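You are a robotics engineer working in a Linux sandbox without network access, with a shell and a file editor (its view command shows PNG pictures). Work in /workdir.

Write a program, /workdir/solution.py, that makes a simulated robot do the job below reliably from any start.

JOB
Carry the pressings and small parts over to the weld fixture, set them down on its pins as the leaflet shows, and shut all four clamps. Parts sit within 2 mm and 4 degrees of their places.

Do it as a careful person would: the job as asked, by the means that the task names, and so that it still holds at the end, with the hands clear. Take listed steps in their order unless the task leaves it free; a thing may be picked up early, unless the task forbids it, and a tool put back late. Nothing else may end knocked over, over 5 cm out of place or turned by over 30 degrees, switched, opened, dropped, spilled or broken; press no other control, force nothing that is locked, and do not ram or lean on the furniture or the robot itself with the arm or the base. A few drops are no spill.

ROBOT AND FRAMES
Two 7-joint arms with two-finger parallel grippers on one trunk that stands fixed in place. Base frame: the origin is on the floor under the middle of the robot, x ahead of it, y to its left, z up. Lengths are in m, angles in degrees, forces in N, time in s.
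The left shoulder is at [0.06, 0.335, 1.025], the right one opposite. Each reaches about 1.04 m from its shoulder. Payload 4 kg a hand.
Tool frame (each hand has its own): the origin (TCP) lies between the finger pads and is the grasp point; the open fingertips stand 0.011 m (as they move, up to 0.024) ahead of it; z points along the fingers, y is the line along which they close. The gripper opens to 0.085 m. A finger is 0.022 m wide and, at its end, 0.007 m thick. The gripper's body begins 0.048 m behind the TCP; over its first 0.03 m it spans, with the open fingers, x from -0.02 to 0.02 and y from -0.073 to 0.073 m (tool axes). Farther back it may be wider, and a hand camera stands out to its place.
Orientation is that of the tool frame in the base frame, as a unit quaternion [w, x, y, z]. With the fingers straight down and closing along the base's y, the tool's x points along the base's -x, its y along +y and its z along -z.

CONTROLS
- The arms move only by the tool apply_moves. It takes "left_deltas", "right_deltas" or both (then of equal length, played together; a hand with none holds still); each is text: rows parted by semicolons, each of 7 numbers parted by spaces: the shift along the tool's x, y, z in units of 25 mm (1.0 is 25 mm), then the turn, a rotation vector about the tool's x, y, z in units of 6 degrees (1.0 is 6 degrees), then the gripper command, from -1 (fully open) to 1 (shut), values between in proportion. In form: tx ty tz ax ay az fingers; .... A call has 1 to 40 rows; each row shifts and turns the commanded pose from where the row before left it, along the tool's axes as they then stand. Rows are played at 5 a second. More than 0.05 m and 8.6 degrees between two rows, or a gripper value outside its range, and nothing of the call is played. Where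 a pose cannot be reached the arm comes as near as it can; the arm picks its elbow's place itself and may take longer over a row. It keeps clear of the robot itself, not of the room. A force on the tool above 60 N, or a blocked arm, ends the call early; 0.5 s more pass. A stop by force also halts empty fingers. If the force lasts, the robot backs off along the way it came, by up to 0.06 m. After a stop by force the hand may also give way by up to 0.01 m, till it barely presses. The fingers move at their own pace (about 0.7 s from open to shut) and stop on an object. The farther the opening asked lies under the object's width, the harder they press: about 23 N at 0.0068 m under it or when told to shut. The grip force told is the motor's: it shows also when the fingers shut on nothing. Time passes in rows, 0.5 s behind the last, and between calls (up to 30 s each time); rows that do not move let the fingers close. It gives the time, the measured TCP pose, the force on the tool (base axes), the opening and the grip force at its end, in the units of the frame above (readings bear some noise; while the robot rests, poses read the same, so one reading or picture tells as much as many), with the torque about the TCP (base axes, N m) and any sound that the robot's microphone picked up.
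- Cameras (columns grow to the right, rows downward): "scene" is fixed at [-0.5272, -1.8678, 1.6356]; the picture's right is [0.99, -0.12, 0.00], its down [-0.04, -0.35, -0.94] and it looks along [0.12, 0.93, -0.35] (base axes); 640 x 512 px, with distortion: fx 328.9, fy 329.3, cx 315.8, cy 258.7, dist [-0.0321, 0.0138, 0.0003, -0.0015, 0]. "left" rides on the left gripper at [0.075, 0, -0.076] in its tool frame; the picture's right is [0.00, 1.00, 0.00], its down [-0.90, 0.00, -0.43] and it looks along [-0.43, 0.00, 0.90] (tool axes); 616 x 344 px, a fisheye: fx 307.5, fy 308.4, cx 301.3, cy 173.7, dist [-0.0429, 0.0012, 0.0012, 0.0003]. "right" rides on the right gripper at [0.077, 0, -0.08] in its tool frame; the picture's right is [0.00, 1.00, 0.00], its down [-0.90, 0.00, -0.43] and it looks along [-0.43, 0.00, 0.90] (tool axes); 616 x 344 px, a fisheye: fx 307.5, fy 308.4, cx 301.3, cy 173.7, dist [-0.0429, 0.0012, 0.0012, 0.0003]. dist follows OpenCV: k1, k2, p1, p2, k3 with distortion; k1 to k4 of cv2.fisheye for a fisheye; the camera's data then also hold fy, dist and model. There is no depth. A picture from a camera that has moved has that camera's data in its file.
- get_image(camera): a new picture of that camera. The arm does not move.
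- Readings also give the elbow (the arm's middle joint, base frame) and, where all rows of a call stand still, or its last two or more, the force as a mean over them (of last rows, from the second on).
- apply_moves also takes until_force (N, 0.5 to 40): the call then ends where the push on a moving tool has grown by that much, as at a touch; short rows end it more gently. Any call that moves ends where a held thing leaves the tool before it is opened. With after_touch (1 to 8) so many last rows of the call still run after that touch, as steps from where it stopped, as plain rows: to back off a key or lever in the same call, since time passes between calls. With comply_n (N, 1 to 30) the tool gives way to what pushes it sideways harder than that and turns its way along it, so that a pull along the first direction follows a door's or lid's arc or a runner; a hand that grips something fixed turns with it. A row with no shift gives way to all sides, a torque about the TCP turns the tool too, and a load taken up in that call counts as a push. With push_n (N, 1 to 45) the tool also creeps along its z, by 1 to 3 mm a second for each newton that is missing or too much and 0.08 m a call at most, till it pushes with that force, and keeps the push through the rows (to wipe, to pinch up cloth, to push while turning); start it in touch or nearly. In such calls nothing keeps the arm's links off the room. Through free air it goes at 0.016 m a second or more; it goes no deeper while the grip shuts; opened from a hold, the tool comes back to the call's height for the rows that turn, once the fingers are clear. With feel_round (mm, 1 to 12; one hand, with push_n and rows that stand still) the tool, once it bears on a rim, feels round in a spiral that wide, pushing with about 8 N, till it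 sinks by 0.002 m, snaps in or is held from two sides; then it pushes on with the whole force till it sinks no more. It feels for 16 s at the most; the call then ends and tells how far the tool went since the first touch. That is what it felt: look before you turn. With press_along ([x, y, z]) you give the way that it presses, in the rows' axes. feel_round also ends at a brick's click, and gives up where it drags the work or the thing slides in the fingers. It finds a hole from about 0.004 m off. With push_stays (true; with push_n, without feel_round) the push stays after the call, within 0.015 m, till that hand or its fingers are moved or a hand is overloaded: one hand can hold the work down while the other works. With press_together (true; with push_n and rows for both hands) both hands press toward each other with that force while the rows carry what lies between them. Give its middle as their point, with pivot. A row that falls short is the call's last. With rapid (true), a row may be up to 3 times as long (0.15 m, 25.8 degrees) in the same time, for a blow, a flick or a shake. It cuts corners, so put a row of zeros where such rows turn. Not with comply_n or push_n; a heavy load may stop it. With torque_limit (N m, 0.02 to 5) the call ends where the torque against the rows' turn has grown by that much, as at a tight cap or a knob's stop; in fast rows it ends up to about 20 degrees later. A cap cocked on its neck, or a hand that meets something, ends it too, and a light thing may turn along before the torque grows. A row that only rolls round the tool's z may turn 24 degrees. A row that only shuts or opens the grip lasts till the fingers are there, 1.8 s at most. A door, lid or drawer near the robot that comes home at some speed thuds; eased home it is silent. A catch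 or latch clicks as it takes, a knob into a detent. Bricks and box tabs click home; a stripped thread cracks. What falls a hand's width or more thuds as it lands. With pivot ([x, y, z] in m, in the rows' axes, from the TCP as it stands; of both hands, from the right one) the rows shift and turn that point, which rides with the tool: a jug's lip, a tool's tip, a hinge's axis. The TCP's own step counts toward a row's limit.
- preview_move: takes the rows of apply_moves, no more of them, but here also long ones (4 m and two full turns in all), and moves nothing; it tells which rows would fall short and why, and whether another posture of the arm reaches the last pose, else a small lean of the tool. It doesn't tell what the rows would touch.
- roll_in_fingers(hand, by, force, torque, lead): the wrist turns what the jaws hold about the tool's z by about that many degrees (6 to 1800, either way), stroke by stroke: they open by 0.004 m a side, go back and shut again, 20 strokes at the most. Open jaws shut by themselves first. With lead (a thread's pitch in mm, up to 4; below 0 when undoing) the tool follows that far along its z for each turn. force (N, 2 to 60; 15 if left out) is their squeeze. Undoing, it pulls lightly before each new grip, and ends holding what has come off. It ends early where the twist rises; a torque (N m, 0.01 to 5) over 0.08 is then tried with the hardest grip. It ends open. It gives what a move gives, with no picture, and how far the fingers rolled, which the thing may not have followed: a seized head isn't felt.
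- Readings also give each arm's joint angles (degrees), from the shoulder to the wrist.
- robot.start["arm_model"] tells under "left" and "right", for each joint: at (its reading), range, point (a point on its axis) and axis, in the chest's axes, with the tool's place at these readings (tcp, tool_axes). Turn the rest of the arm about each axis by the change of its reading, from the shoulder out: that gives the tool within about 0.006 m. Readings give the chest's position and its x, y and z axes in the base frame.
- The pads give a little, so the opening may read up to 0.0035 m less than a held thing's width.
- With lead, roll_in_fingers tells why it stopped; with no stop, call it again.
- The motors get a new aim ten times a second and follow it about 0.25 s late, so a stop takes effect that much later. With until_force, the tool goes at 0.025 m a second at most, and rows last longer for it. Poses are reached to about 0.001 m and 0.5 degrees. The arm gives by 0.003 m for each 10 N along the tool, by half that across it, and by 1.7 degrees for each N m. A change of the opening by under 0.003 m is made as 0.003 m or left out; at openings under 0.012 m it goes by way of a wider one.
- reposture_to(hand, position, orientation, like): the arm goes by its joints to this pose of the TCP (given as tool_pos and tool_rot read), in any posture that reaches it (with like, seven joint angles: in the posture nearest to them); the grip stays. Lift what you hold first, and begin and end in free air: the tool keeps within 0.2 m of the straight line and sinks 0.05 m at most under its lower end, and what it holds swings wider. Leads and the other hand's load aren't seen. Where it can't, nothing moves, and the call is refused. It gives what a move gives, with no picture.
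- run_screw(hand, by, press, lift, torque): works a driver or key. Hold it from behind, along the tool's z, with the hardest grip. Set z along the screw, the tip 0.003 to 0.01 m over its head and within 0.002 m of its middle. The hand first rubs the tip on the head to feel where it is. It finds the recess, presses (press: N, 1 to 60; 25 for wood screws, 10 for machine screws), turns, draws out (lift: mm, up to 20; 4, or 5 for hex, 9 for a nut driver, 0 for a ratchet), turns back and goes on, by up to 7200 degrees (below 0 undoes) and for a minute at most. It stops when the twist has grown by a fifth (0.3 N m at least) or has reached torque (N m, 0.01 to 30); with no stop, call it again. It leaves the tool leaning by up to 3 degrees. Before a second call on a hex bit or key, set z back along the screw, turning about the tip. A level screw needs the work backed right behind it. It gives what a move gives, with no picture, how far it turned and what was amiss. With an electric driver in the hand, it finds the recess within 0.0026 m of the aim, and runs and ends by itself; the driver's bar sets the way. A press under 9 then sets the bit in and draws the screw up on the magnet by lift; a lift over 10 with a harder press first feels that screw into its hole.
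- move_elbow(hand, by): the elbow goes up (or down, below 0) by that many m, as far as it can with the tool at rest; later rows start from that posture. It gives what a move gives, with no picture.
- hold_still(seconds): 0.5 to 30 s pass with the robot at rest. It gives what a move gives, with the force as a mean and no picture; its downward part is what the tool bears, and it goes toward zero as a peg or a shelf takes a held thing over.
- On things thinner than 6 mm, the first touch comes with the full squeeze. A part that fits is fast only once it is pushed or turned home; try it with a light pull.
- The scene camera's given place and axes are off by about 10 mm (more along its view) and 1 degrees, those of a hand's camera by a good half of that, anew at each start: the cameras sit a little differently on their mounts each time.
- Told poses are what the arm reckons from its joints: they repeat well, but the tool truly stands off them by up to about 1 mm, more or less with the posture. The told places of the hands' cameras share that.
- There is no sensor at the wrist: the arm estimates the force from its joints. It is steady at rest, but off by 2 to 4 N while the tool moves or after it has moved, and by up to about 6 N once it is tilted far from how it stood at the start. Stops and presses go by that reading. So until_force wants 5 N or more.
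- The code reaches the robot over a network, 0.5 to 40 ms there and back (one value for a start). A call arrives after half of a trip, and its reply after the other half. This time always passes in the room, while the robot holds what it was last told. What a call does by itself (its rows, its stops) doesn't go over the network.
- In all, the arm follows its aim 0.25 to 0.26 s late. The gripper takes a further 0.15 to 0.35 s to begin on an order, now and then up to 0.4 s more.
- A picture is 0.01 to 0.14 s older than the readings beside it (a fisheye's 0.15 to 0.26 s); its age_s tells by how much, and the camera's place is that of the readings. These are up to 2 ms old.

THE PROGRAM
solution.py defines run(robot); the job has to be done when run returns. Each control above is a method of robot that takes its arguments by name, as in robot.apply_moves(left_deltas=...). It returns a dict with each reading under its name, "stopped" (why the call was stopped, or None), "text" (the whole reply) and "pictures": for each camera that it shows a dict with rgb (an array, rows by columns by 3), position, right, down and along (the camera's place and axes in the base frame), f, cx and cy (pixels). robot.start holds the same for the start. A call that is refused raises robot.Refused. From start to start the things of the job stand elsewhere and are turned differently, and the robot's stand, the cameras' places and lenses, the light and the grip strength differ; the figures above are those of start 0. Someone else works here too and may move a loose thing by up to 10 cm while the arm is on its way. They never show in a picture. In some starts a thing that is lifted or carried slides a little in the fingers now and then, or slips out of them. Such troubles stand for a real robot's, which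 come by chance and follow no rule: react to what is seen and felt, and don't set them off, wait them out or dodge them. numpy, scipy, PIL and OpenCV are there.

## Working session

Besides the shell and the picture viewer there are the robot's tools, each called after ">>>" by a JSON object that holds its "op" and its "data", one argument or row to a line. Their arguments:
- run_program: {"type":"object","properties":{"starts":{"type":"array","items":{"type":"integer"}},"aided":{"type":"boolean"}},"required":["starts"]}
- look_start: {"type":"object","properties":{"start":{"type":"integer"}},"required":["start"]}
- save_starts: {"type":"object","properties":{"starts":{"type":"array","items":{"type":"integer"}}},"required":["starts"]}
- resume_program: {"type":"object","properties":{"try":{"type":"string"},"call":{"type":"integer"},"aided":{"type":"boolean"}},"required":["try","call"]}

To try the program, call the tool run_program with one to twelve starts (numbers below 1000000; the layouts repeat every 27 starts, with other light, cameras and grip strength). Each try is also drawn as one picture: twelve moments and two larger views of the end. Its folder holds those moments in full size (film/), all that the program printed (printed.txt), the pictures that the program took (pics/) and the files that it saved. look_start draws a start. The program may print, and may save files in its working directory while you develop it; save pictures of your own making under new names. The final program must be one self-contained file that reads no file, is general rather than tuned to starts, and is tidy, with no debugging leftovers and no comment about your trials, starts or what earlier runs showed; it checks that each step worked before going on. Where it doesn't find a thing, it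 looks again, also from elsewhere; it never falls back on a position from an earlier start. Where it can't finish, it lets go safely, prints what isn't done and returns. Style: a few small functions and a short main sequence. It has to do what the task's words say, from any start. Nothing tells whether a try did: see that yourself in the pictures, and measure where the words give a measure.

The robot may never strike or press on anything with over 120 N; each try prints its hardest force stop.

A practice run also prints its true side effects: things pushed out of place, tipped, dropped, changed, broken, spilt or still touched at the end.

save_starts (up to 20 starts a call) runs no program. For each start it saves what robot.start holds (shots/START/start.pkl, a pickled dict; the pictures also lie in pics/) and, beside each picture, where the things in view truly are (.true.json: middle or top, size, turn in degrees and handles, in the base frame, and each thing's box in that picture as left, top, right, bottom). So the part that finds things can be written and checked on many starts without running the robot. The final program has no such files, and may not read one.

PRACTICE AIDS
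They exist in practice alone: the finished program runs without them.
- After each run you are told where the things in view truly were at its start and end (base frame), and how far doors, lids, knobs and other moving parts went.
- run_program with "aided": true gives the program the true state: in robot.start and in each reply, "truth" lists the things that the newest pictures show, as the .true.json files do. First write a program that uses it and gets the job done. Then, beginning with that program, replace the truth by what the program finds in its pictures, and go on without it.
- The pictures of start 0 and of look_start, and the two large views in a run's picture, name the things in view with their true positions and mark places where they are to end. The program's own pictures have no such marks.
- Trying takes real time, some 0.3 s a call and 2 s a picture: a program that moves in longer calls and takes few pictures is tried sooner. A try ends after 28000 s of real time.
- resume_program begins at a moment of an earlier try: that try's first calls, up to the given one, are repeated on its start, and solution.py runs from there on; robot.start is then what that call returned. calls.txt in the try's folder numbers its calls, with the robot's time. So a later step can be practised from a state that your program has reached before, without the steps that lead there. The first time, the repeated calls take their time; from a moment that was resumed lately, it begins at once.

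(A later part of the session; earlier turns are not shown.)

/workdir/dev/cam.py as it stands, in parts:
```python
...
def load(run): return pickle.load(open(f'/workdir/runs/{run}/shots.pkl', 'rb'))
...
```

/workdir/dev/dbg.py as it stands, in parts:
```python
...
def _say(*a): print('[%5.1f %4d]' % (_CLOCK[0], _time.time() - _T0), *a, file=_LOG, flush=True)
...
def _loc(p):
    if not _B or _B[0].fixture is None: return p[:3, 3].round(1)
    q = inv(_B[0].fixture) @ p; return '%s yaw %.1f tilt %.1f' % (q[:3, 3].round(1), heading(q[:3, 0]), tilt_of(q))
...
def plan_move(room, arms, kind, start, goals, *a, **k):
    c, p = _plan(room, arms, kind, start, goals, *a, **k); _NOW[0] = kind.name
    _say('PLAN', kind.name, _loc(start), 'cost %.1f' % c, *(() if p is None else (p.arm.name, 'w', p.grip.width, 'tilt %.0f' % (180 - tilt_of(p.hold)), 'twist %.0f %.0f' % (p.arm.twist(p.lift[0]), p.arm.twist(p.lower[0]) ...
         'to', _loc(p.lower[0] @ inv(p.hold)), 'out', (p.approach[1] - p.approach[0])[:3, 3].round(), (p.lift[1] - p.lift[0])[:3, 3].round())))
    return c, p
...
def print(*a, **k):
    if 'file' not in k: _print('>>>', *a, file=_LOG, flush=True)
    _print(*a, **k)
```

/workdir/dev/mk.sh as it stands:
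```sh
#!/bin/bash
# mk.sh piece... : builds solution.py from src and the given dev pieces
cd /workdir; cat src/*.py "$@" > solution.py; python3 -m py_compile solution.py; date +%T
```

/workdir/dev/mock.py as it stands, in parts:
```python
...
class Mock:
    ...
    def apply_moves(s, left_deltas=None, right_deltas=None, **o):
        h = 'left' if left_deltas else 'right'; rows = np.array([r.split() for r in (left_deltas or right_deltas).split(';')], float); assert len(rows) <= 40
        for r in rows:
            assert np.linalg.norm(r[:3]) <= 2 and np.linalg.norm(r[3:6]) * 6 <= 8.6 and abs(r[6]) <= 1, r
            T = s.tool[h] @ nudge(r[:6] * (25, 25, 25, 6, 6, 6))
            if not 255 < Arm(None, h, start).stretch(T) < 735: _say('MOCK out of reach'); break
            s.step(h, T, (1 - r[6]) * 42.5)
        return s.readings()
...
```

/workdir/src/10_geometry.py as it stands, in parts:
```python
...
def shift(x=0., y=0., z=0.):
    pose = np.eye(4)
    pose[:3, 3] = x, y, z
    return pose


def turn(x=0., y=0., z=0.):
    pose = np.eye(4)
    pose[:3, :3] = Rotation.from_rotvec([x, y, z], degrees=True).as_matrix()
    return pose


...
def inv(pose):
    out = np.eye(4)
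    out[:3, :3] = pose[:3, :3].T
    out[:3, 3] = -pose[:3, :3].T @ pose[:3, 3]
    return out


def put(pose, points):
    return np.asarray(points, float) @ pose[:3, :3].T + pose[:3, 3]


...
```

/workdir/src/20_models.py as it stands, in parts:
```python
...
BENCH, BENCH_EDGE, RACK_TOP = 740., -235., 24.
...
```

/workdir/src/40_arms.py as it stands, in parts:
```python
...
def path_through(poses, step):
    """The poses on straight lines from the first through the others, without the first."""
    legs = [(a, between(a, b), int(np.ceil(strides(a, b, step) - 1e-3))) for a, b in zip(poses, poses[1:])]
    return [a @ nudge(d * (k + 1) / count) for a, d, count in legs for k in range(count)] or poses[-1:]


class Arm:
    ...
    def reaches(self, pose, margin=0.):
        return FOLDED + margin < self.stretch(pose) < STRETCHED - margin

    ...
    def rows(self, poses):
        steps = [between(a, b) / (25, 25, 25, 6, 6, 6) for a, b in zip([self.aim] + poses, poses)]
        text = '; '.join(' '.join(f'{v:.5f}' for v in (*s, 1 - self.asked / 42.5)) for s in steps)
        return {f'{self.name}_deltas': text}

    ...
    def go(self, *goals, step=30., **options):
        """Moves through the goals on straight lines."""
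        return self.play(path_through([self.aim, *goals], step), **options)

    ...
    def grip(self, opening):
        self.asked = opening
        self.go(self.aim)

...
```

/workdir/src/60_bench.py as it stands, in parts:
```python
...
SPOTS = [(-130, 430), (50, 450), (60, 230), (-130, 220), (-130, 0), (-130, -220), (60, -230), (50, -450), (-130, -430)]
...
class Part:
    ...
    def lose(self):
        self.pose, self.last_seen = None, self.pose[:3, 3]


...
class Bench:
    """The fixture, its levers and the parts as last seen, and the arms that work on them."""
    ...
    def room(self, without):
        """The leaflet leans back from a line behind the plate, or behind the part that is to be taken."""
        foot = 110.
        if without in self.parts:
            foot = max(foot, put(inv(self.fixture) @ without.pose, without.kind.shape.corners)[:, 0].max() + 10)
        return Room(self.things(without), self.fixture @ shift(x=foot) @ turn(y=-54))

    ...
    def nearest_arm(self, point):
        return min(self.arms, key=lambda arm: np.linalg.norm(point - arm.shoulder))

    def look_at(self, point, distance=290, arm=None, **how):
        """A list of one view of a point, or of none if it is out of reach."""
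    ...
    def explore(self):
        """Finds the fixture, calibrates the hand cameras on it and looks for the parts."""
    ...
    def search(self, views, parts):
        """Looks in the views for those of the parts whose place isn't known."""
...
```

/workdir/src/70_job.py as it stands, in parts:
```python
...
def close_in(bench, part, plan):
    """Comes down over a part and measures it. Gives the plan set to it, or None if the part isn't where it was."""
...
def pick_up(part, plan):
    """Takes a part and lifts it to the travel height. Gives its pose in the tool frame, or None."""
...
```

```bash
cd /workdir && grep -E "^\[ *(47[0-9]|48[0-9]|49[0-9]|50[0-9]|51[0-9])\." runs/013_start24/trace.txt | grep -v "fit FIX" | cut -c1-250; echo; grep -E "^\[ *(57[0-9]|58[0-9]|59[0-9]|6[0-9][0-9])\." runs/013_start11/trace.txt | grep -v "fit FIX" | cut -c1-230
```

```text
[472.1 1025]   move sweep<close_in 18   err [-0.4  0.4 -0.7 -0.1 -0.   0.3] F [ 0.4 -2.5  1.5] w 84.7 at [  -0. -296.  200.] q [  -4   55  -18   40 -156  -88   82] 
[472.1 1028] look #70 right close_in<carry TRUE [ 1.4 69.9 65.6] yaw -90.0 tilt 0; [   1.4 -300.1   10.6] yaw -91.0 tilt 0
[472.1 1028]     fit BRACKET refit<close_in q 0.80 moved [-1.8 -1.5  0.   0.   0.  -0.2] [   1.8 -298.5    0. ] yaw 179.8 tilt 0.0 
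[474.9 1030]   move close_in<carry 5   err [-0.7  0.1  0.5 -0.1 -0.   0.1] F [-0.1 -0.2  1.2] w 63.9 at [   2. -295.   74.] q [  -6   62  -22   51 -149  -72   74] 
[474.9 1033] look #71 right close_in<carry TRUE [ 1.4 69.9 65.6] yaw -90.0 tilt 0; [   1.4 -300.1   10.6] yaw -91.0 tilt 0
[474.9 1033]     fit BRACKET refit<close_in q 0.37 moved [-0.5  0.3  0.   0.   0.  -0.5] [   2.3 -298.8    0. ] yaw 179.3 tilt 0.0 
[478.4 1036]   move pick_up<carry 10 {'until_force': 10}  err [-0.2 -0.2  0.2  0.  -0.  -0.4] F [ 0.4 -0.9  1.4] w 63.9 at [   3. -295.   30.] q [  -6   65  -20   53 -149  -68   74] 
[480.3 1038]   move grip<pick_up 1   err [-0.  -0.2  0.   0.  -0.  -0.5] F [ 0.1 -1.2  1.1] w 49.6 at [   3. -296.   30.] q [  -6   65  -20   53 -149  -68   74] 
[482.6 1042]   move pick_up<carry 9 {'until_force': 20}  err [ 0.8 -0.8 -0.1  0.  -0.  -0.4] F [ 0.7 -1.2  0. ] w 49.6 at [   3. -296.   75.] q [  -6   62  -22   51 -150  -73   75] 
[484.3 1046]   move pick_up<carry 5   err [ 0.5 -0.1  0.1  0.  -0.  -0.5] F [ 0.  -2.2 -0.1] w 49.6 at [   2. -296.  200.] q [  -5   57  -23   39 -151  -89   80] 
[484.3 1050] look #72 right pick_up<carry TRUE [ 1.4 69.9 65.6] yaw -90.0 tilt 0; [   2.5 -301.1  179.6] yaw -91.0 tilt 0
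[484.3 1050]     fit BRACKET see_in_hand<pick_up q 0.55 moved [ 0.4  0.6  1.2 -0.5  0.   0. ] [   1.9 -300.2  170.6] yaw 179.8 tilt 0.5 
[491.6 1061]   move sweep<lower 31  FAIL None err [-70.6  51.5 -14.2 -11.5  -0.   62.8] F [ 0.5 -1.9 -1.4] w 49.6 at [  51. -146.  200.] q [  -7   75 -100   36  -90  -98  175] 
[491.6 1062]   reposture right sweep<lower False [  -7   75 -100   36  -90  -98  175]
[492.3 1063]   move climb<carry 1   err [-0.   0.   0.1  0.   0.   0. ] F [ 0.5 -1.9 -1.4] w 49.6 at [  51. -146.  200.] q [  -7   75 -100   36  -90  -98  175] 
[497.6 1072]   move sweep<carry 20   err [ 0.1 -0.2  0.5  0.1  0.1 -0.3] F [-0.6 -1.4  1.9] w 49.6 at [   3. -296.  199.] q [ -15   72  -92   38  -90 -109   67] 
[505.0 1084]   move put_back<carry 34 {'until_force': 10}  err [-1.1 -0.5 -0.5  0.2 -0.  -0.3] F [ 0.9 -2.   1.4] w 49.6 at [   3. -294.   30.] q [-19  86 -88  52 -86 -96  57] 
[506.1 1086]   move grip<put_back 1   err [-1.  -0.5 -0.5  0.1  0.1  0. ] F [ 0.6 -1.2  1.2] w 64.3 at [   3. -295.   30.] q [-19  86 -88  52 -86 -96  57] 
[508.0 1088]   move climb<put_back 7   err [-2.3  0.3 -0.3  0.1  0.1  0. ] F [-1.5 -0.5  0.9] w 64.3 at [   2. -293.  200.] q [ -14   72  -90   38  -92 -108   66] 
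[510.6 1091]   move sweep<look_at 10   err [-0.5 -0.5 -0.3 -0.   0.   0.1] F [0.  0.  0.1] w 85.3 at [ -46. -254.  188.] q [-23  64 -82  90 -83 -94  72] 
[510.6 1096] look #73 right look_at<seek TRUE [ 1.4 69.9 65.6] yaw -90.0 tilt 0; [   1.4 -299.1   10.6] yaw -91.0 tilt 0
[515.4 1100]   move sweep<look_at 14  FAIL None err [ 7.7 -0.1  5.2 -2.1  0.1  2.9] F [ 0.1 -3.6 -0.5] w 85.3 at [ -42. -333.  188.] q [ -52   90 -118   91  -87  -83  176] 

[571.6 1255]   move sweep<shut 11   err [ 0.  -0.1  0.2  0.1 -0.1 -0.1] F [-0.9 -2.2 -0.7] w 85.1 at [  -0. -245.  196.] q [-10  62  15  44 -60  95 115] 
[571.6 1259] look #80 right shut<run TRUE [ 0.9 69.4 82.9] yaw 151.0 tilt 0; [  1.2 -70.6  82.9] yaw -149.0 tilt 0
[571.6 1259]     fit LEVER see_lever<shut q 0.60 moved [-0.1  0.   0.1 -0.   0.4 -0. ] [   1.7 -170.2   88.7] yaw 90.3 tilt 0.5 
[574.2 1262]   move sweep<shut 3   err [-0.2  0.1 -0.4 -0.  -0.1 -0.1] F [-1.4 -1.7 -1.3] w 85.1 at [   0. -179.  192.] q [ -8  64  11  50 -66  92 118] 
[574.2 1266] look #81 right shut<run TRUE [ 0.9 69.4 82.9] yaw 151.0 tilt 0; [  1.2 -70.6  82.9] yaw -149.0 tilt 0
[574.2 1267]     fit LEVER see_lever<shut q 0.56 moved [ 0.   0.6 -0.  -0.   2.  -0. ] [   1.6 -169.5   88.2] yaw 90.4 tilt 0.5 
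[576.6 1269]   move shut<run 1   err [-0.3 -0.4  1.2  0.1  0.4 -0.1] F [ 0.2 -1.8  0.1] w 36.3 at [   2. -179.  177.] q [ -8  66  10  48 -66  92 119] 
[577.7 1271]   move shut<run 3 {'until_force': 10}  err [-0.2  0.1  1.   0.2  0.4  0. ] F [-0.8 -2.1 -0.2] w 36.3 at [   2. -179.  162.] q [ -8  67  10  49 -66  91 120] 
[579.0 1274]   move grip<shut 1   err [-0.  -0.8  0.9  0.3  0.4 -0.1] F [-3.9 -2.7  1. ] w 17.5 at [   1. -179.  162.] q [ -8  67  10  49 -66  91 120] 
[582.0 1281]   move shut<run 12 {'until_force': 35} FAIL None err [ 7.7 -0.8  5.4  0.2  1.  -0.4] F [ 1.4  7.6 -8.4] w 17.5 at [   1. -161.  163.] q [ 22  60  36  39 -32  87  90] 
[584.5 1285]   move grip<shut 1   err [ 1.6 -0.3  0.1  0.   0.   0. ] F [-0.4 -0.8 -0.5] w 36.0 at [   1. -159.  163.] q [ 22  60  36  38 -32  87  90] 
[585.6 1287]   move climb<shut 3  FAIL None err [-7.   0.6 -4.3 -0.2 -0.8  0.5] F [-0.2 -0.6 -0.2] w 36.0 at [   3. -175.  209.] q [ 21  59  36  32 -30  94  87] 
[587.1 1289]   move grip<shut 1   err [-0.   0.  -0.5  0.   0.   0. ] F [-0.8 -0.4  0. ] w 85.1 at [   3. -175.  210.] q [ 21  59  36  32 -30  94  87] 
[587.1 1293] look #82 right shut<run TRUE [ 0.9 69.4 82.9] yaw 151.0 tilt 0; [  1.2 -70.6  82.9] yaw -149.0 tilt 0
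[587.1 1293]     fit LEVER see_lever<shut q 0.23 moved [ 0.   0.   0.   0.  -3.1 -0. ] [   0.7 -170.2   88. ] yaw 90.3 tilt 1.9 
[591.0 1298]   move sweep<shut 11   err [ 1.5  0.4 -0.1  0.2 -0.1  0.2] F [-1.9 -2.1  0.4] w 85.1 at [   0. -179.  194.] q [ -9  64   8  49 -64  92 117] 
[591.0 1302] look #83 right shut<run TRUE [ 0.9 69.4 82.9] yaw 151.0 tilt 0; [  1.2 -70.6  82.9] yaw -149.0 tilt 0
[591.0 1302]     fit LEVER see_lever<shut q 0.49 moved [ 0.1  0.5  0.  -0.   2.  -0. ] [   1.5 -169.2   88.2] yaw 90.3 tilt 0.5 
[593.8 1305]   move shut<run 1   err [ 0.2 -0.2 -0.2  0.1  0.2 -0.2] F [ 0.2 -2.6  0.4] w 36.0 at [   2. -181.  178.] q [ -9  66   8  48 -64  91 118] 
[594.9 1308]   move shut<run 3 {'until_force': 10}  err [-0.1 -0.4  0.1  0.2  0.1 -0.2] F [-1.4 -2.3  1.8] w 36.0 at [   2. -181.  162.] q [ -9  67   8  49 -64  90 120] 
[596.0 1310]   move grip<shut 1   err [-0.  -0.8 -0.   0.2  0.2 -0.2] F [-2.  -2.1  1.8] w 17.5 at [   1. -181.  162.] q [ -9  67   8  49 -64  90 120] 
[598.9 1316]   move shut<run 12 {'until_force': 35}  err [ 5.1 -0.7  4.7  0.3  0.7 -0.3] F [-0.5  4.8 -8.8] w 17.5 at [   1. -163.  164.] q [ 22  60  34  38 -30  87  89] 
[601.1 1320]   move grip<shut 1   err [ 6.5 -0.4  4.3  0.2  0.6 -0.3] F [-0.4 -0.4 -0.4] w 36.0 at [   1. -162.  164.] q [ 22  60  34  38 -30  87  89] 
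[602.1 1322]   move climb<shut 2   err [-0.3 -0.5  0.1  0.   0.   0.2] F [-0.9 -1.9  0.2] w 36.0 at [   1. -168.  205.] q [ 20  59  34  32 -29  93  87] 
[603.6 1324]   move grip<shut 1   err [-0.2 -0.4 -0.2  0.   0.   0.2] F [-0.6 -0.9  0.4] w 85.1 at [   1. -168.  205.] q [ 20  59  34  32 -29  93  87] 
[603.6 1327] look #84 right shut<run TRUE [ 0.9 69.4 82.9] yaw 151.0 tilt 0; [  1.2 -70.6  82.9] yaw -149.0 tilt 0
[603.6 1327]     fit LEVER see_lever<shut q 0.29 moved [-0.1 -0.2 -0.1 -0.   1.5  0. ] [   1.3 -170.4   87.7] yaw 90.3 tilt 6.5 
[610.9 1337]   move sweep<park 28   err [ 1.9  0.8  1.4  0.4  0.2 -0. ] F [-0.1 -1.  -1.1] w 85.1 at [-431. -524.  319.] q [ 26 -27  44 121  30  63 -34] 
[612.3 1339]   reposture right park<use True [ 11 -22  37 120  21  59 -24]
```

```bash
cd /workdir && for k in 18 24 10 16 11 6; do echo == $k; python3 - <<E
import re
prev=None
for l in open('runs/013_start$k/trace.txt'):
    m=re.search(r'(?:q|True|False) \[([-\d\s]+)\]\s*(SOUND.*)?$',l)
    if not m: continue
    q=[int(x) for x in m.group(1).split()]
    if len(q)!=7: continue
    odd=q[5]<5 or abs(q[4])>110 or abs(q[6])>165 or abs(q[2])>100
    if odd!=(prev[0] if prev else False): 
        if odd: print('  before',prev[1][:50],prev[2])
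        print('ODD' if odd else 'ok ',l[:60].strip(),q)
    prev=(odd,l.strip(),q)
E
done; python3 - <<'E'
import pickle
d=pickle.load(open('/workdir/shots/0/start.pkl','rb'))
for h in ('left','right'):
    m=d['arm_model'][h]
    print(h,{k:v for k,v in m.items() if k!='joints'} if isinstance(m,dict) else m)
    if isinstance(m,dict) and 'joints' in m:
        for j in m['joints']: print(j)
E
```

```text
== 18
  before [ 82.1  134]   move sweep<look_at 7   err [ 0.1  1 [-36, 24, -49, 115, 42, 30, -39]
ODD [ 97.8  164]   move sweep<close_in 6   err [ 0.1  0.8  0.5 [-2, 30, -3, 106, 78, 2, -77]
ok  [114.9  198]   move sweep<lower 19   err [-1.6  1.2  2.3 -0. [9, 78, -85, 24, 47, 67, 66]
  before [378.3  768]   move climb<let_go 2   err [ 0.4  0. [-14, 78, -88, 46, 43, 74, 60]
ODD [383.7  777]   move sweep<close_in 18   err [ 0.5 -1.7 -0.6 [-22, 31, -13, 113, 36, -13, -20]
ok  [419.1  866]   move sweep<close_in 7   err [ 0.1 -0.2  0. [-56, 41, -61, 91, 40, 61, -14]
  before [506.2 1033]   move sweep<shut 9   err [ 2.2 -0.2  [32, 40, -31, 115, 110, 64, -142]
ODD [508.9 1039]   move shut<run 2   err [-0.6 -0.5 -0.3 -0.3  0 [34, 49, -29, 117, 117, 69, -151]
ok  [521.5 1055]   move shut<run 36 {'until_force': 35}  err [-5 [14, 64, -52, 46, 45, 85, -48]
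  before [525.6 1059]   move grip<shut 1   err [-0.8 -0.3 - [16, 61, -51, 37, 43, 93, -44]
ODD [529.7 1067]   move sweep<shut 10   err [ 1.1 -0.4 -1.7 -0.2 [-14, 28, -47, 133, 123, 43, -134]
ok  [545.1 1100]   move shut<run 36 {'until_force': 35}  err [-6 [-8, 62, -50, 52, 38, 90, -30]
  before [619.6 1243]   move grip<shut 1   err [-0.9 -0.2 - [21, 59, 47, 38, -29, 92, 96]
ODD [626.5 1255]   move sweep<park 26   err [-1.3 -0.  -1.1  0.3 [72, 24, 146, 121, -27, 65, 41]
ok  [632.1 1262]   reposture right park<use True [ 11 -22  37 12 [11, -22, 37, 120, 21, 59, -24]
== 24
  before [ 86.7  145]   move sweep<look_at 7   err [ 0.7  0 [-36, 24, -43, 113, 39, 29, -35]
ODD [105.1  190]   move sweep<close_in 6   err [-0.5  1.6 -0.1 - [-15, 31, -13, 105, 60, 1, -52]
ok  [122.6  229]   move sweep<lower 20   err [-0.6 -0.1  2.1  0. [4, 79, -85, 27, 45, 70, 66]
  before [180.0  335]   move sweep<look_at 14   err [ 0.2 - [-84, 52, -88, 123, 51, 34, 11]
ODD [186.2  349]   move sweep<park 14   err [-0.6  0.1  0.8 -0. [-149, 26, -130, 119, 32, 62, -34]
ok  [194.3  358]   reposture right park<use True [ 11 -22  37 12 [11, -22, 37, 120, 21, 59, -24]
  before [242.9  450]   move sweep<look_at 14   err [-0.7 - [-84, 52, -88, 123, 51, 34, 11]
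ODD [249.9  463]   move sweep<park 14   err [ 1.4  0.3 -0.9 -0.1 [-148, 26, -130, 118, 32, 63, -34]
ok  [258.0  477]   reposture right park<use True [ 10 -21  36 12 [10, -21, 36, 120, 21, 59, -24]
  before [334.7  688]   move close_in<carry 5   err [ 0.1 - [5, 36, -31, 122, 102, 16, -94]
ODD [338.3  698]   move pick_up<carry 10 {'until_force': 10}  er [1, 46, -38, 124, 119, 26, -108]
ok  [341.9  709]   move pick_up<carry 9 {'until_force': 20}  err [5, 36, -31, 122, 103, 16, -96]
  before [452.0  988]   move pick_up<carry 4   err [ 0.2 -0 [-36, 54, -17, 76, -63, 59, 121]
ODD [456.0  997]   move sweep<lower 10   err [ 0.   0.6 -0.1  0. [1, 36, 11, 122, -167, 42, 168]
ok  [524.0 1111]   reposture right sweep<look_at True [-48  44 - [-48, 44, -44, 90, 1, 34, 55]
  before [647.9 1437]   reposture right park<use True [ 11  [11, -22, 36, 121, 22, 59, -25]
ODD [656.0 1450]   move sweep<shut 35   err [ 0.4 -0.1  0.4  0.2 [19, 46, -48, 119, 115, 76, -139]
ok  [671.3 1481]   move shut<run 36 {'until_force': 35}  err [-4 [8, 66, -64, 49, 55, 88, -50]
  before [675.5 1489]   move grip<shut 1   err [-1.  -0.3   [11, 63, -63, 41, 52, 95, -47]
ODD [682.0 1501]   move sweep<park 24   err [ 2.3  0.1  1.8 -0.5 [-119, 44, -130, 118, 50, 83, -61]
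ok  [689.7 1513]   reposture left park<use True [-54 -14  -6 119 [-54, -14, -6, 119, -4, 55, 8]
  before [689.7 1513]   reposture left park<use True [-54 - [-54, -14, -6, 119, -4, 55, 8]
ODD [695.7 1524]   move sweep<shut 27   err [ 1.7  0.7 -0.4  0.1 [33, 22, 4, 130, 128, 27, -153]
ok  [711.0 1555]   move shut<run 36 {'until_force': 35}  err [-6 [0, 61, -42, 48, 32, 91, -30]
  before [784.5 1694]   move grip<shut 1   err [-0.2 -1.1   [24, 60, 45, 34, -27, 94, 90]
ODD [791.9 1708]   move sweep<park 28   err [-0.6 -1.2  0.2  0.2 [79, 22, 148, 121, -24, 62, 36]
ok  [797.5 1718]   reposture right park<use True [ 11 -22  37 12 [11, -22, 37, 120, 22, 59, -24]
== 10
  before [ 81.5  138]   move sweep<look_at 7   err [ 0.   0 [-36, 24, -43, 112, 40, 29, -36]
ODD [ 96.4  166]   move sweep<close_in 6   err [-0.8  0.9  0.6 - [-1, 31, 3, 105, 73, 4, -79]
ok  [113.5  197]   move sweep<lower 21   err [ 0.7 -0.7 -0.5  0. [4, 78, -85, 27, 45, 70, 66]
  before [125.6  221]   move climb<let_go 2   err [-0.9 -0. [5, 78, -84, 23, 43, 72, 68]
ODD [133.1  230]   move sweep<park 31   err [-1.  -0.4  2.7 -0.3 [-143, 29, -128, 119, 34, 64, -38]
ok  [139.2  236]   reposture left park<use True [-54 -14  -6 119 [-54, -14, -6, 119, -4, 55, 7]
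  before [300.3  586]   move sweep<look_at 14   err [ 0.7 - [68, 38, 59, 106, -11, 29, -44]
ODD [307.5  602]   move sweep<park 17   err [-1.9 -0.2 -0.1 -0.3 [100, 18, 161, 121, -15, 58, 25]
ok  [315.5  617]   reposture left park<use True [-52 -15  -5 119 [-52, -15, -5, 119, -4, 55, 7]
  before [339.5  664]   move sweep<look_at 14   err [-0.  - [67, 42, 56, 98, -12, 32, -43]
ODD [346.4  679]   move sweep<park 19   err [-0.9  0.3  1.3 -0.4 [97, 18, 159, 120, -16, 58, 26]
ok  [354.6  690]   reposture left park<use True [-51 -14  -4 119 [-51, -14, -4, 119, -4, 55, 6]
  before [389.4  758]   move sweep<look_at 14   err [ 0.1   [66, 41, 54, 98, -11, 31, -44]
ODD [396.2  771]   move sweep<park 19   err [-0.9 -0.  -1.4  0.1 [99, 18, 160, 120, -15, 58, 24]
ok  [404.2  786]   reposture left park<use True [-52 -14  -5 119 [-52, -14, -5, 119, -4, 55, 7]
  before [439.5  850]   move sweep<look_at 14   err [0.1 0. [66, 42, 55, 97, -11, 32, -44]
ODD [446.3  866]   move sweep<park 19   err [ 0.5 -0.2 -0.2 -0.3 [99, 17, 160, 120, -15, 58, 25]
ok  [454.3  879]   reposture left park<use True [-52 -14  -5 119 [-52, -14, -5, 119, -4, 55, 7]
  before [490.6  923]   move sweep<look_at 14   err [ 0.  - [66, 42, 55, 98, -12, 32, -44]
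ODD [497.6  932]   move sweep<park 19   err [-1.4  0.7 -1.3 -0.2 [98, 18, 160, 120, -15, 58, 25]
ok  [506.4  941]   reposture left park<use True [-52 -14  -5 119 [-52, -14, -5, 119, -4, 55, 6]
  before [541.0  982]   move sweep<look_at 14   err [ 1.  - [66, 42, 55, 97, -11, 32, -45]
ODD [547.8  992]   move sweep<park 19   err [ 1.5  0.4 -0.8 -0.2 [99, 18, 160, 120, -15, 58, 25]
ok  [555.8 1000]   reposture left park<use True [-53 -14  -6 119 [-53, -14, -6, 119, -4, 55, 7]
  before [583.5 1036]   move sweep<look_at 14   err [ 0.5 - [66, 42, 55, 98, -12, 31, -43]
ODD [590.2 1046]   move sweep<park 19   err [-2.3 -0.6 -0.9 -0. [99, 18, 160, 120, -15, 58, 25]
ok  [598.2 1055]   reposture left park<use True [-52 -14  -5 120 [-52, -14, -5, 120, -4, 55, 6]
  before [633.8 1120]   move sweep<look_at 14   err [ 0.4 - [66, 42, 55, 98, -12, 32, -43]
ODD [640.8 1135]   move sweep<park 19   err [-1.3 -0.3 -0.7 -0.2 [98, 18, 160, 120, -15, 58, 25]
ok  [648.8 1147]   reposture left park<use True [-51 -14  -4 119 [-51, -14, -4, 119, -3, 55, 5]
  before [683.7 1210]   move sweep<look_at 14   err [-0.4   [66, 42, 55, 97, -12, 32, -44]
ODD [690.6 1224]   move sweep<park 19   err [-0.8 -0.2  0.1 -0. [98, 18, 160, 120, -15, 58, 25]
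ok  [698.5 1235]   reposture left park<use True [-52 -14  -5 119 [-52, -14, -5, 119, -4, 55, 7]
  before [733.5 1291]   move sweep<look_at 14   err [ 0.8 - [66, 41, 54, 97, -11, 32, -44]
ODD [740.4 1304]   move sweep<park 19   err [ 0.4  0.2 -2.   0. [99, 18, 160, 120, -15, 58, 24]
ok  [748.5 1316]   reposture left park<use True [-52 -15  -5 120 [-52, -15, -5, 120, -4, 55, 6]
  before [785.0 1380]   move sweep<look_at 14   err [-0.3   [66, 42, 54, 97, -11, 32, -44]
ODD [792.0 1394]   move sweep<park 19   err [ 0.8 -0.9 -0.2 -0.3 [99, 18, 160, 120, -15, 58, 25]
ok  [800.0 1407]   reposture left park<use True [-52 -14  -5 120 [-52, -14, -5, 120, -4, 55, 6]
  before [834.7 1464]   move sweep<look_at 14   err [-0.3   [66, 42, 55, 98, -12, 32, -44]
ODD [842.0 1477]   move sweep<park 19   err [ 0.5  0.4 -1.6  0.1 [98, 18, 159, 120, -15, 59, 24]
ok  [850.0 1490]   reposture left park<use True [-52 -14  -5 119 [-52, -14, -5, 119, -3, 55, 6]
  before [886.7 1550]   move sweep<look_at 14   err [ 0.2 - [66, 42, 55, 98, -11, 32, -44]
ODD [893.6 1564]   move sweep<park 19   err [-0.7  0.6 -1.9 -0.1 [99, 18, 160, 120, -15, 58, 25]
ok  [901.6 1577]   reposture left park<use True [-51 -14  -4 119 [-51, -14, -4, 119, -3, 55, 6]
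  before [938.3 1631]   move sweep<look_at 14   err [ 0.6 - [66, 42, 55, 98, -12, 32, -44]
ODD [945.6 1645]   move sweep<park 19   err [-0.6 -0.1 -2.  -0.1 [99, 18, 160, 120, -15, 58, 25]
ok  [953.7 1656]   reposture left park<use True [-52 -15  -4 120 [-52, -15, -4, 120, -4, 55, 6]
  before [990.5 1718]   move sweep<look_at 14   err [-0.5 - [66, 42, 55, 98, -12, 32, -43]
ODD [997.5 1731]   move sweep<park 19   err [-0.5 -0.2 -0.6 -0.2 [99, 18, 160, 120, -15, 58, 25]
ok  [1005.5 1743]   reposture left park<use True [-52 -14  -5 11 [-52, -14, -5, 119, -4, 55, 6]
== 16
  before [ 59.5  107]   move sweep<look_at 7   err [-1.1  1 [-30, 26, 56, 112, -48, 35, 44]
ODD [ 63.9  114]   move sweep<look_at 7   err [ 0.9  1.2  0.7  0 [33, 17, 132, 130, -33, 41, 41]
ok  [ 82.3  146]   move sweep<close_in 30   err [-0.4  0.3  0.4 [29, 70, 84, 26, -68, 84, -48]
  before [ 94.4  169]   move pick_up<carry 4   err [ 0.6 -0 [28, 70, 85, 25, -70, 85, -49]
ODD [ 99.7  182]   move sweep<lower 18   err [ 0.6  0.4  1.3  0. [22, 70, 101, 69, -54, 99, -81]
ok  [101.8  190]   move lower<carry 2   err [-0.3  0.4 -0.2  0.1 [24, 75, 98, 73, -58, 94, -80]
  before [119.3  218]   move sweep<close_in 30   err [ 0.   [-31, 17, 64, 119, -26, 64, 148]
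ODD [122.7  224]   move close_in<carry 5   err [ 0.  -0.5 -1.  - [-50, 32, 44, 128, -44, 44, 167]
ok  [126.3  229]   move pick_up<carry 10 {'until_force': 10}  er [-68, 35, 20, 129, -41, 30, 163]
  before [152.8  275]   move close_in<carry 3   err [ 0.4   [43, -56, 90, 124, 51, 67, 62]
ODD [158.7  283]   move pick_up<carry 21 {'until_force': 10}  er [50, -64, 105, 130, 69, 56, 52]
ok  [162.9  290]   move pick_up<carry 9 {'until_force': 20}  err [47, -60, 98, 128, 61, 60, 56]
  before [164.6  293]   move pick_up<carry 5   err [-0.6 -0 [40, -51, 80, 118, 42, 75, 65]
ODD [169.2  302]   move sweep<lower 14   err [-0.3  1.1  0.9 -0. [112, -47, 106, 94, 40, 67, 33]
ok  [267.8  547]   move sweep<lower 18   err [-0.  -0.5 -0.1 -0. [103, -53, 94, 97, 42, 64, 33]
  before [270.2  557]   move lower<carry 3   err [ 0.6 -0.3 [102, -58, 99, 103, 48, 55, 32]
ODD [275.0  573]   move lower<carry 15 {'until_force': 10}  err [105, -63, 107, 106, 55, 48, 29]
ok  [279.5  586]   move climb<let_go 2   err [ 0.3 -0.2 -0.8 -0. [104, -53, 96, 97, 43, 64, 33]
  before [279.5  586]   move climb<let_go 2   err [ 0.3 -0. [104, -53, 96, 97, 43, 64, 33]
ODD [282.8  592]   move sweep<close_in 11   err [ 0.4 -0.4  0.1 [161, -55, 129, 52, 46, 78, -34]
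ok  [379.3  898]   reposture right sweep<close_in True [  75   5 [75, 57, 67, 120, 12, 55, -115]
  before [417.5  989]   move shut<run 2   err [-0.4  1.   0 [80, 50, 65, 130, 24, 9, -100]
ODD [421.0  993]   move shut<run 15 {'until_force': 10}  err [-0 [76, 63, 59, 130, 18, 0, -104]
ok  [430.1 1007]   move shut<run 36 {'until_force': 35}  err [-5 [-7, 39, -1, 83, -6, 67, -35]
== 11
  before [ 78.7  142]   move sweep<look_at 7   err [-0.5 -0 [-41, 24, -42, 112, 38, 29, -34]
ODD [111.2  222]   move sweep<close_in 4   err [-0.1  0.7 -0.3 [-17, 19, 1, 129, 46, -19, -31]
ok  [129.7  261]   move sweep<lower 22   err [-0.7  0.1 -0.3 -0. [3, 76, -84, 27, 51, 77, 64]
  before [142.4  289]   move climb<let_go 2   err [-0.7 -0. [3, 76, -83, 25, 49, 77, 65]
ODD [151.0  303]   move sweep<park 29   err [-0.2  0.5 -1.4 -0.1 [-138, 32, -129, 118, 39, 68, -44]
ok  [157.1  312]   reposture left park<use True [-54 -14  -6 119 [-54, -14, -6, 119, -4, 55, 8]
  before [362.0  854]   move climb<let_go 3   err [-0.3 -0. [16, 60, 2, 29, -12, 89, 75]
ODD [368.9  868]   move sweep<close_in 18   err [ 1.2  1.   0. [34, 28, -9, 130, -57, -46, 24]
ok  [398.6  949]   move sweep<close_in 14   err [-0.  -0.7 -2.1 [8, 36, 17, 80, -22, 48, 30]
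  before [431.1 1008]   reposture right park<use True [ 12  [12, -22, 37, 120, 22, 59, -24]
ODD [438.9 1016]   move sweep<shut 34   err [ 2.4 -0.5  0.8  0.1 [13, 42, -47, 126, 119, 72, -143]
ok  [454.1 1040]   move shut<run 36 {'until_force': 35}  err [-3 [2, 63, -60, 56, 50, 84, -48]
  before [458.6 1047]   move grip<shut 1   err [-0.6  0.3 - [4, 59, -60, 49, 48, 91, -45]
ODD [465.7 1057]   move sweep<park 23   err [-0.3  1.  -1.   0.2 [-126, 38, -129, 118, 45, 77, -54]
ok  [472.0 1064]   reposture left park<use True [-54 -14  -7 119 [-54, -14, -7, 119, -4, 55, 7]
  before [472.0 1064]   reposture left park<use True [-54 - [-54, -14, -7, 119, -4, 55, 7]
ODD [478.3 1072]   move sweep<shut 28   err [-2.1 -1.   0.7 -0.2 [40, 25, 2, 126, 114, 31, -144]
ok  [493.3 1095]   move shut<run 36 {'until_force': 35}  err [-7 [6, 63, -39, 43, 29, 92, -31]
== 6
  before [ 81.0  144]   move sweep<look_at 6   err [ 0.1 -0 [-37, 24, -44, 113, 39, 29, -35]
ODD [ 97.6  187]   move sweep<close_in 6   err [-0.7  0.9  0.6 [-14, 31, -12, 105, 62, 2, -54]
ok  [115.0  222]   move sweep<lower 20   err [ 1.2  0.1 -1.5  0. [4, 78, -86, 26, 45, 71, 67]
  before [303.1  666]   move climb<let_go 2   err [ 0.8  0. [0, 69, -73, 32, 48, 89, 57]
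ODD [313.3  690]   move sweep<park 28   err [-1.9 -1.7 -3.1 -0.1 [-141, 30, -129, 118, 36, 67, -42]
ok  [321.4  708]   reposture right park<use True [ 10 -22  36 12 [10, -22, 36, 121, 21, 59, -24]
  before [321.4  708]   reposture right park<use True [ 10  [10, -22, 36, 121, 21, 59, -24]
ODD [326.2  717]   move sweep<close_in 20   err [-1.7  1.8  0.3 [33, 31, 28, 112, 53, -19, -58]
ok  [360.7  805]   reposture left sweep<look_at True [ 56  45  4 [56, 45, 45, 85, -4, 37, -50]
  before [437.7  992]   move climb<let_go 2   err [ 0.1  0. [41, 47, 47, 67, -34, 59, 2]
ODD [443.8 1000]   move sweep<park 21   err [ 0.7  0.2 -1.  -0.1 [97, 18, 159, 120, -15, 58, 26]
ok  [449.9 1007]   reposture right park<use True [ 12 -22  37 12 [12, -22, 37, 120, 22, 59, -25]
  before [530.0 1179]   reposture right park<use True [  6  [6, -21, 34, 121, 19, 58, -21]
ODD [538.3 1194]   move sweep<shut 35   err [ 0.4  2.3 -2.9 -0.2 [19, 46, -49, 120, 115, 76, -139]
ok  [553.8 1229]   move shut<run 36 {'until_force': 35}  err [-2 [8, 66, -64, 49, 55, 88, -51]
  before [558.2 1238]   move grip<shut 1   err [-0.2  0.3 - [11, 63, -64, 40, 53, 96, -46]
ODD [564.8 1253]   move sweep<park 24   err [-4.3 -1.5  0.7 -0.4 [-119, 46, -131, 119, 50, 84, -63]
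ok  [571.0 1264]   reposture left park<use True [-54 -14  -7 119 [-54, -14, -7, 119, -4, 55, 8]
  before [571.0 1264]   reposture left park<use True [-54 - [-54, -14, -7, 119, -4, 55, 8]
ODD [577.0 1274]   move sweep<shut 27   err [ 1.2 -0.3 -0.2  0.1 [32, 22, 2, 130, 128, 28, -152]
ok  [592.2 1309]   move shut<run 36 {'until_force': 35}  err [-5 [0, 61, -41, 48, 30, 90, -29]
  before [667.3 1450]   move grip<shut 1   err [-0.3  0.2 - [23, 60, 45, 32, -28, 95, 90]
ODD [674.7 1464]   move sweep<park 28   err [-2.9  0.3 -0.3 -0.1 [79, 23, 149, 121, -24, 62, 36]
ok  [680.3 1474]   reposture right park<use True [ 11 -22  37 12 [11, -22, 37, 120, 21, 59, -24]
left {'at': [2.09, 32.15, -36.74, 71.48, 18.76, 82.18, 143.07], 'range': [[-175.0, 175.0], [-126.0, 126.0], [-175.0, 175.0], [2.0, 145.0], [-175.0, 175.0], [-117.0, 117.0], [-175.0, 175.0]], 'point': [[0.06, 0.33, -0.1284], [0.0602, 0.3354, 0.0], [0.1723, 0.3377, 0.1781], [0.2808, 0.3286, 0.3583], [0.4422, 0.1993, 0.3321], [0.5259, 0.1359, 0.3177], [0.526, 0.1358, 0.1503]], 'axis': [[0.0, 0.0, -1.0], [0.0365, 0.9993, 0.0], [0.5318, -0.0194, 0.8467], [0.5354, 0.7824, -0.3183], [0.7911, -0.5965, -0.1354], [0.602, 0.7985, 0.0004], [0.0007, 0.0, -1.0]], 'slides': [False, False, False, False, False, False, False], 'tcp': [0.5261, 0.1358, 0.0082], 'tool_axes': [[-1.0, 0.0016, -0.0007], [0.0016, 1.0, 0.0], [0.0007, 0.0, -1.0]]}
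right {'at': [-28.54, 30.75, -67.31, 80.92, 28.25, 86.6, 142.58], 'range': [[-175.0, 175.0], [-126.0, 126.0], [-175.0, 175.0], [2.0, 145.0], [-175.0, 175.0], [-117.0, 117.0], [-175.0, 175.0]], 'point': [[0.06, -0.33, -0.1284], [0.0574, -0.3347, 0.0], [0.1489, -0.3917, 0.1808], [0.2401, -0.4385, 0.3646], [0.4023, -0.3078, 0.3553], [0.4863, -0.2435, 0.349], [0.4863, -0.2435, 0.1816]], 'axis': [[0.0, 0.0, 1.0], [0.4778, 0.8785, 0.0], [-0.4492, 0.2443, -0.8594], [-0.5122, 0.7177, 0.4717], [-0.7937, -0.6054, 0.0592], [-0.6065, 0.7951, -0.0009], [-0.0006, 0.0007, 1.0]], 'slides': [False, False, False, False, False, False, False], 'tcp': [0.4863, -0.2436, 0.0395], 'tool_axes': [[-1.0, 0.0015, -0.0006], [0.0015, 1.0, -0.0007], [0.0006, -0.0007, -1.0]]}
```

```bash
cd /workdir && cat > dev/exp_drop.py <<'E'


def see_in_hand(part, plan, view):
    return inv(plan.lift[0]) @ plan.start


def run(robot):
    bench = Bench(robot); bench.explore()
    rng = np.random.default_rng(int(abs(bench.fixture[1, 3]) * 1000))
    for part in bench.parts[::-1]:
        if part.pose is None: continue
        cost, plan = plan_move(bench.room(part), bench.arms, part.kind, part.pose, [bench.fixture @ s for s in part.kind.seats])
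        plan = plan and close_in(bench, part, plan)
        held = plan and pick_up(part, plan)
        if held is None:
            _say('NOT PICKED', part.kind.name); continue
        arm = plan.arm
        angle = rng.uniform(-1, 1) * (8 if len(part.kind.lies) > 1 else 15 if part.kind.name == 'channel' else 30)
        side = rng.uniform(-1, 1) * (5 if len(part.kind.lies) > 1 else 20)
        goal = shift(z=-40) @ arm.aim @ turn(y=angle) @ turn(x=side)
        if arm.reaches(goal, 10): arm.go(goal)
        else: angle = side = 0
        arm.grip(85.); arm.go(plan.lift[3])
        _say('DROP', part.kind.name, 'from', _loc(plan.start), 'angles %.0f %.0f' % (angle, side))
        part.pose = plan.start; part.lose()
        for swing in (-40, 40): bench.look_at(np.r_[part.last_seen[:2], BENCH + 10], swing=swing, least_tilt=35)
    spots = [put(bench.fixture, (x, y, 10)) for x, y in SPOTS]
    for spot in spots: bench.look_at(spot)
    arm = bench.nearest_arm(spots[-1])
    r = robot.apply_moves(**arm.rows(path_through([arm.aim, shift(x=500, z=300) @ arm.aim], 30)))
    print(r['text'][:3000]); print([k for k in r])
E
dev/mk.sh dev/dbg.py dev/exp_drop.py
```

```text
05:00:30
```

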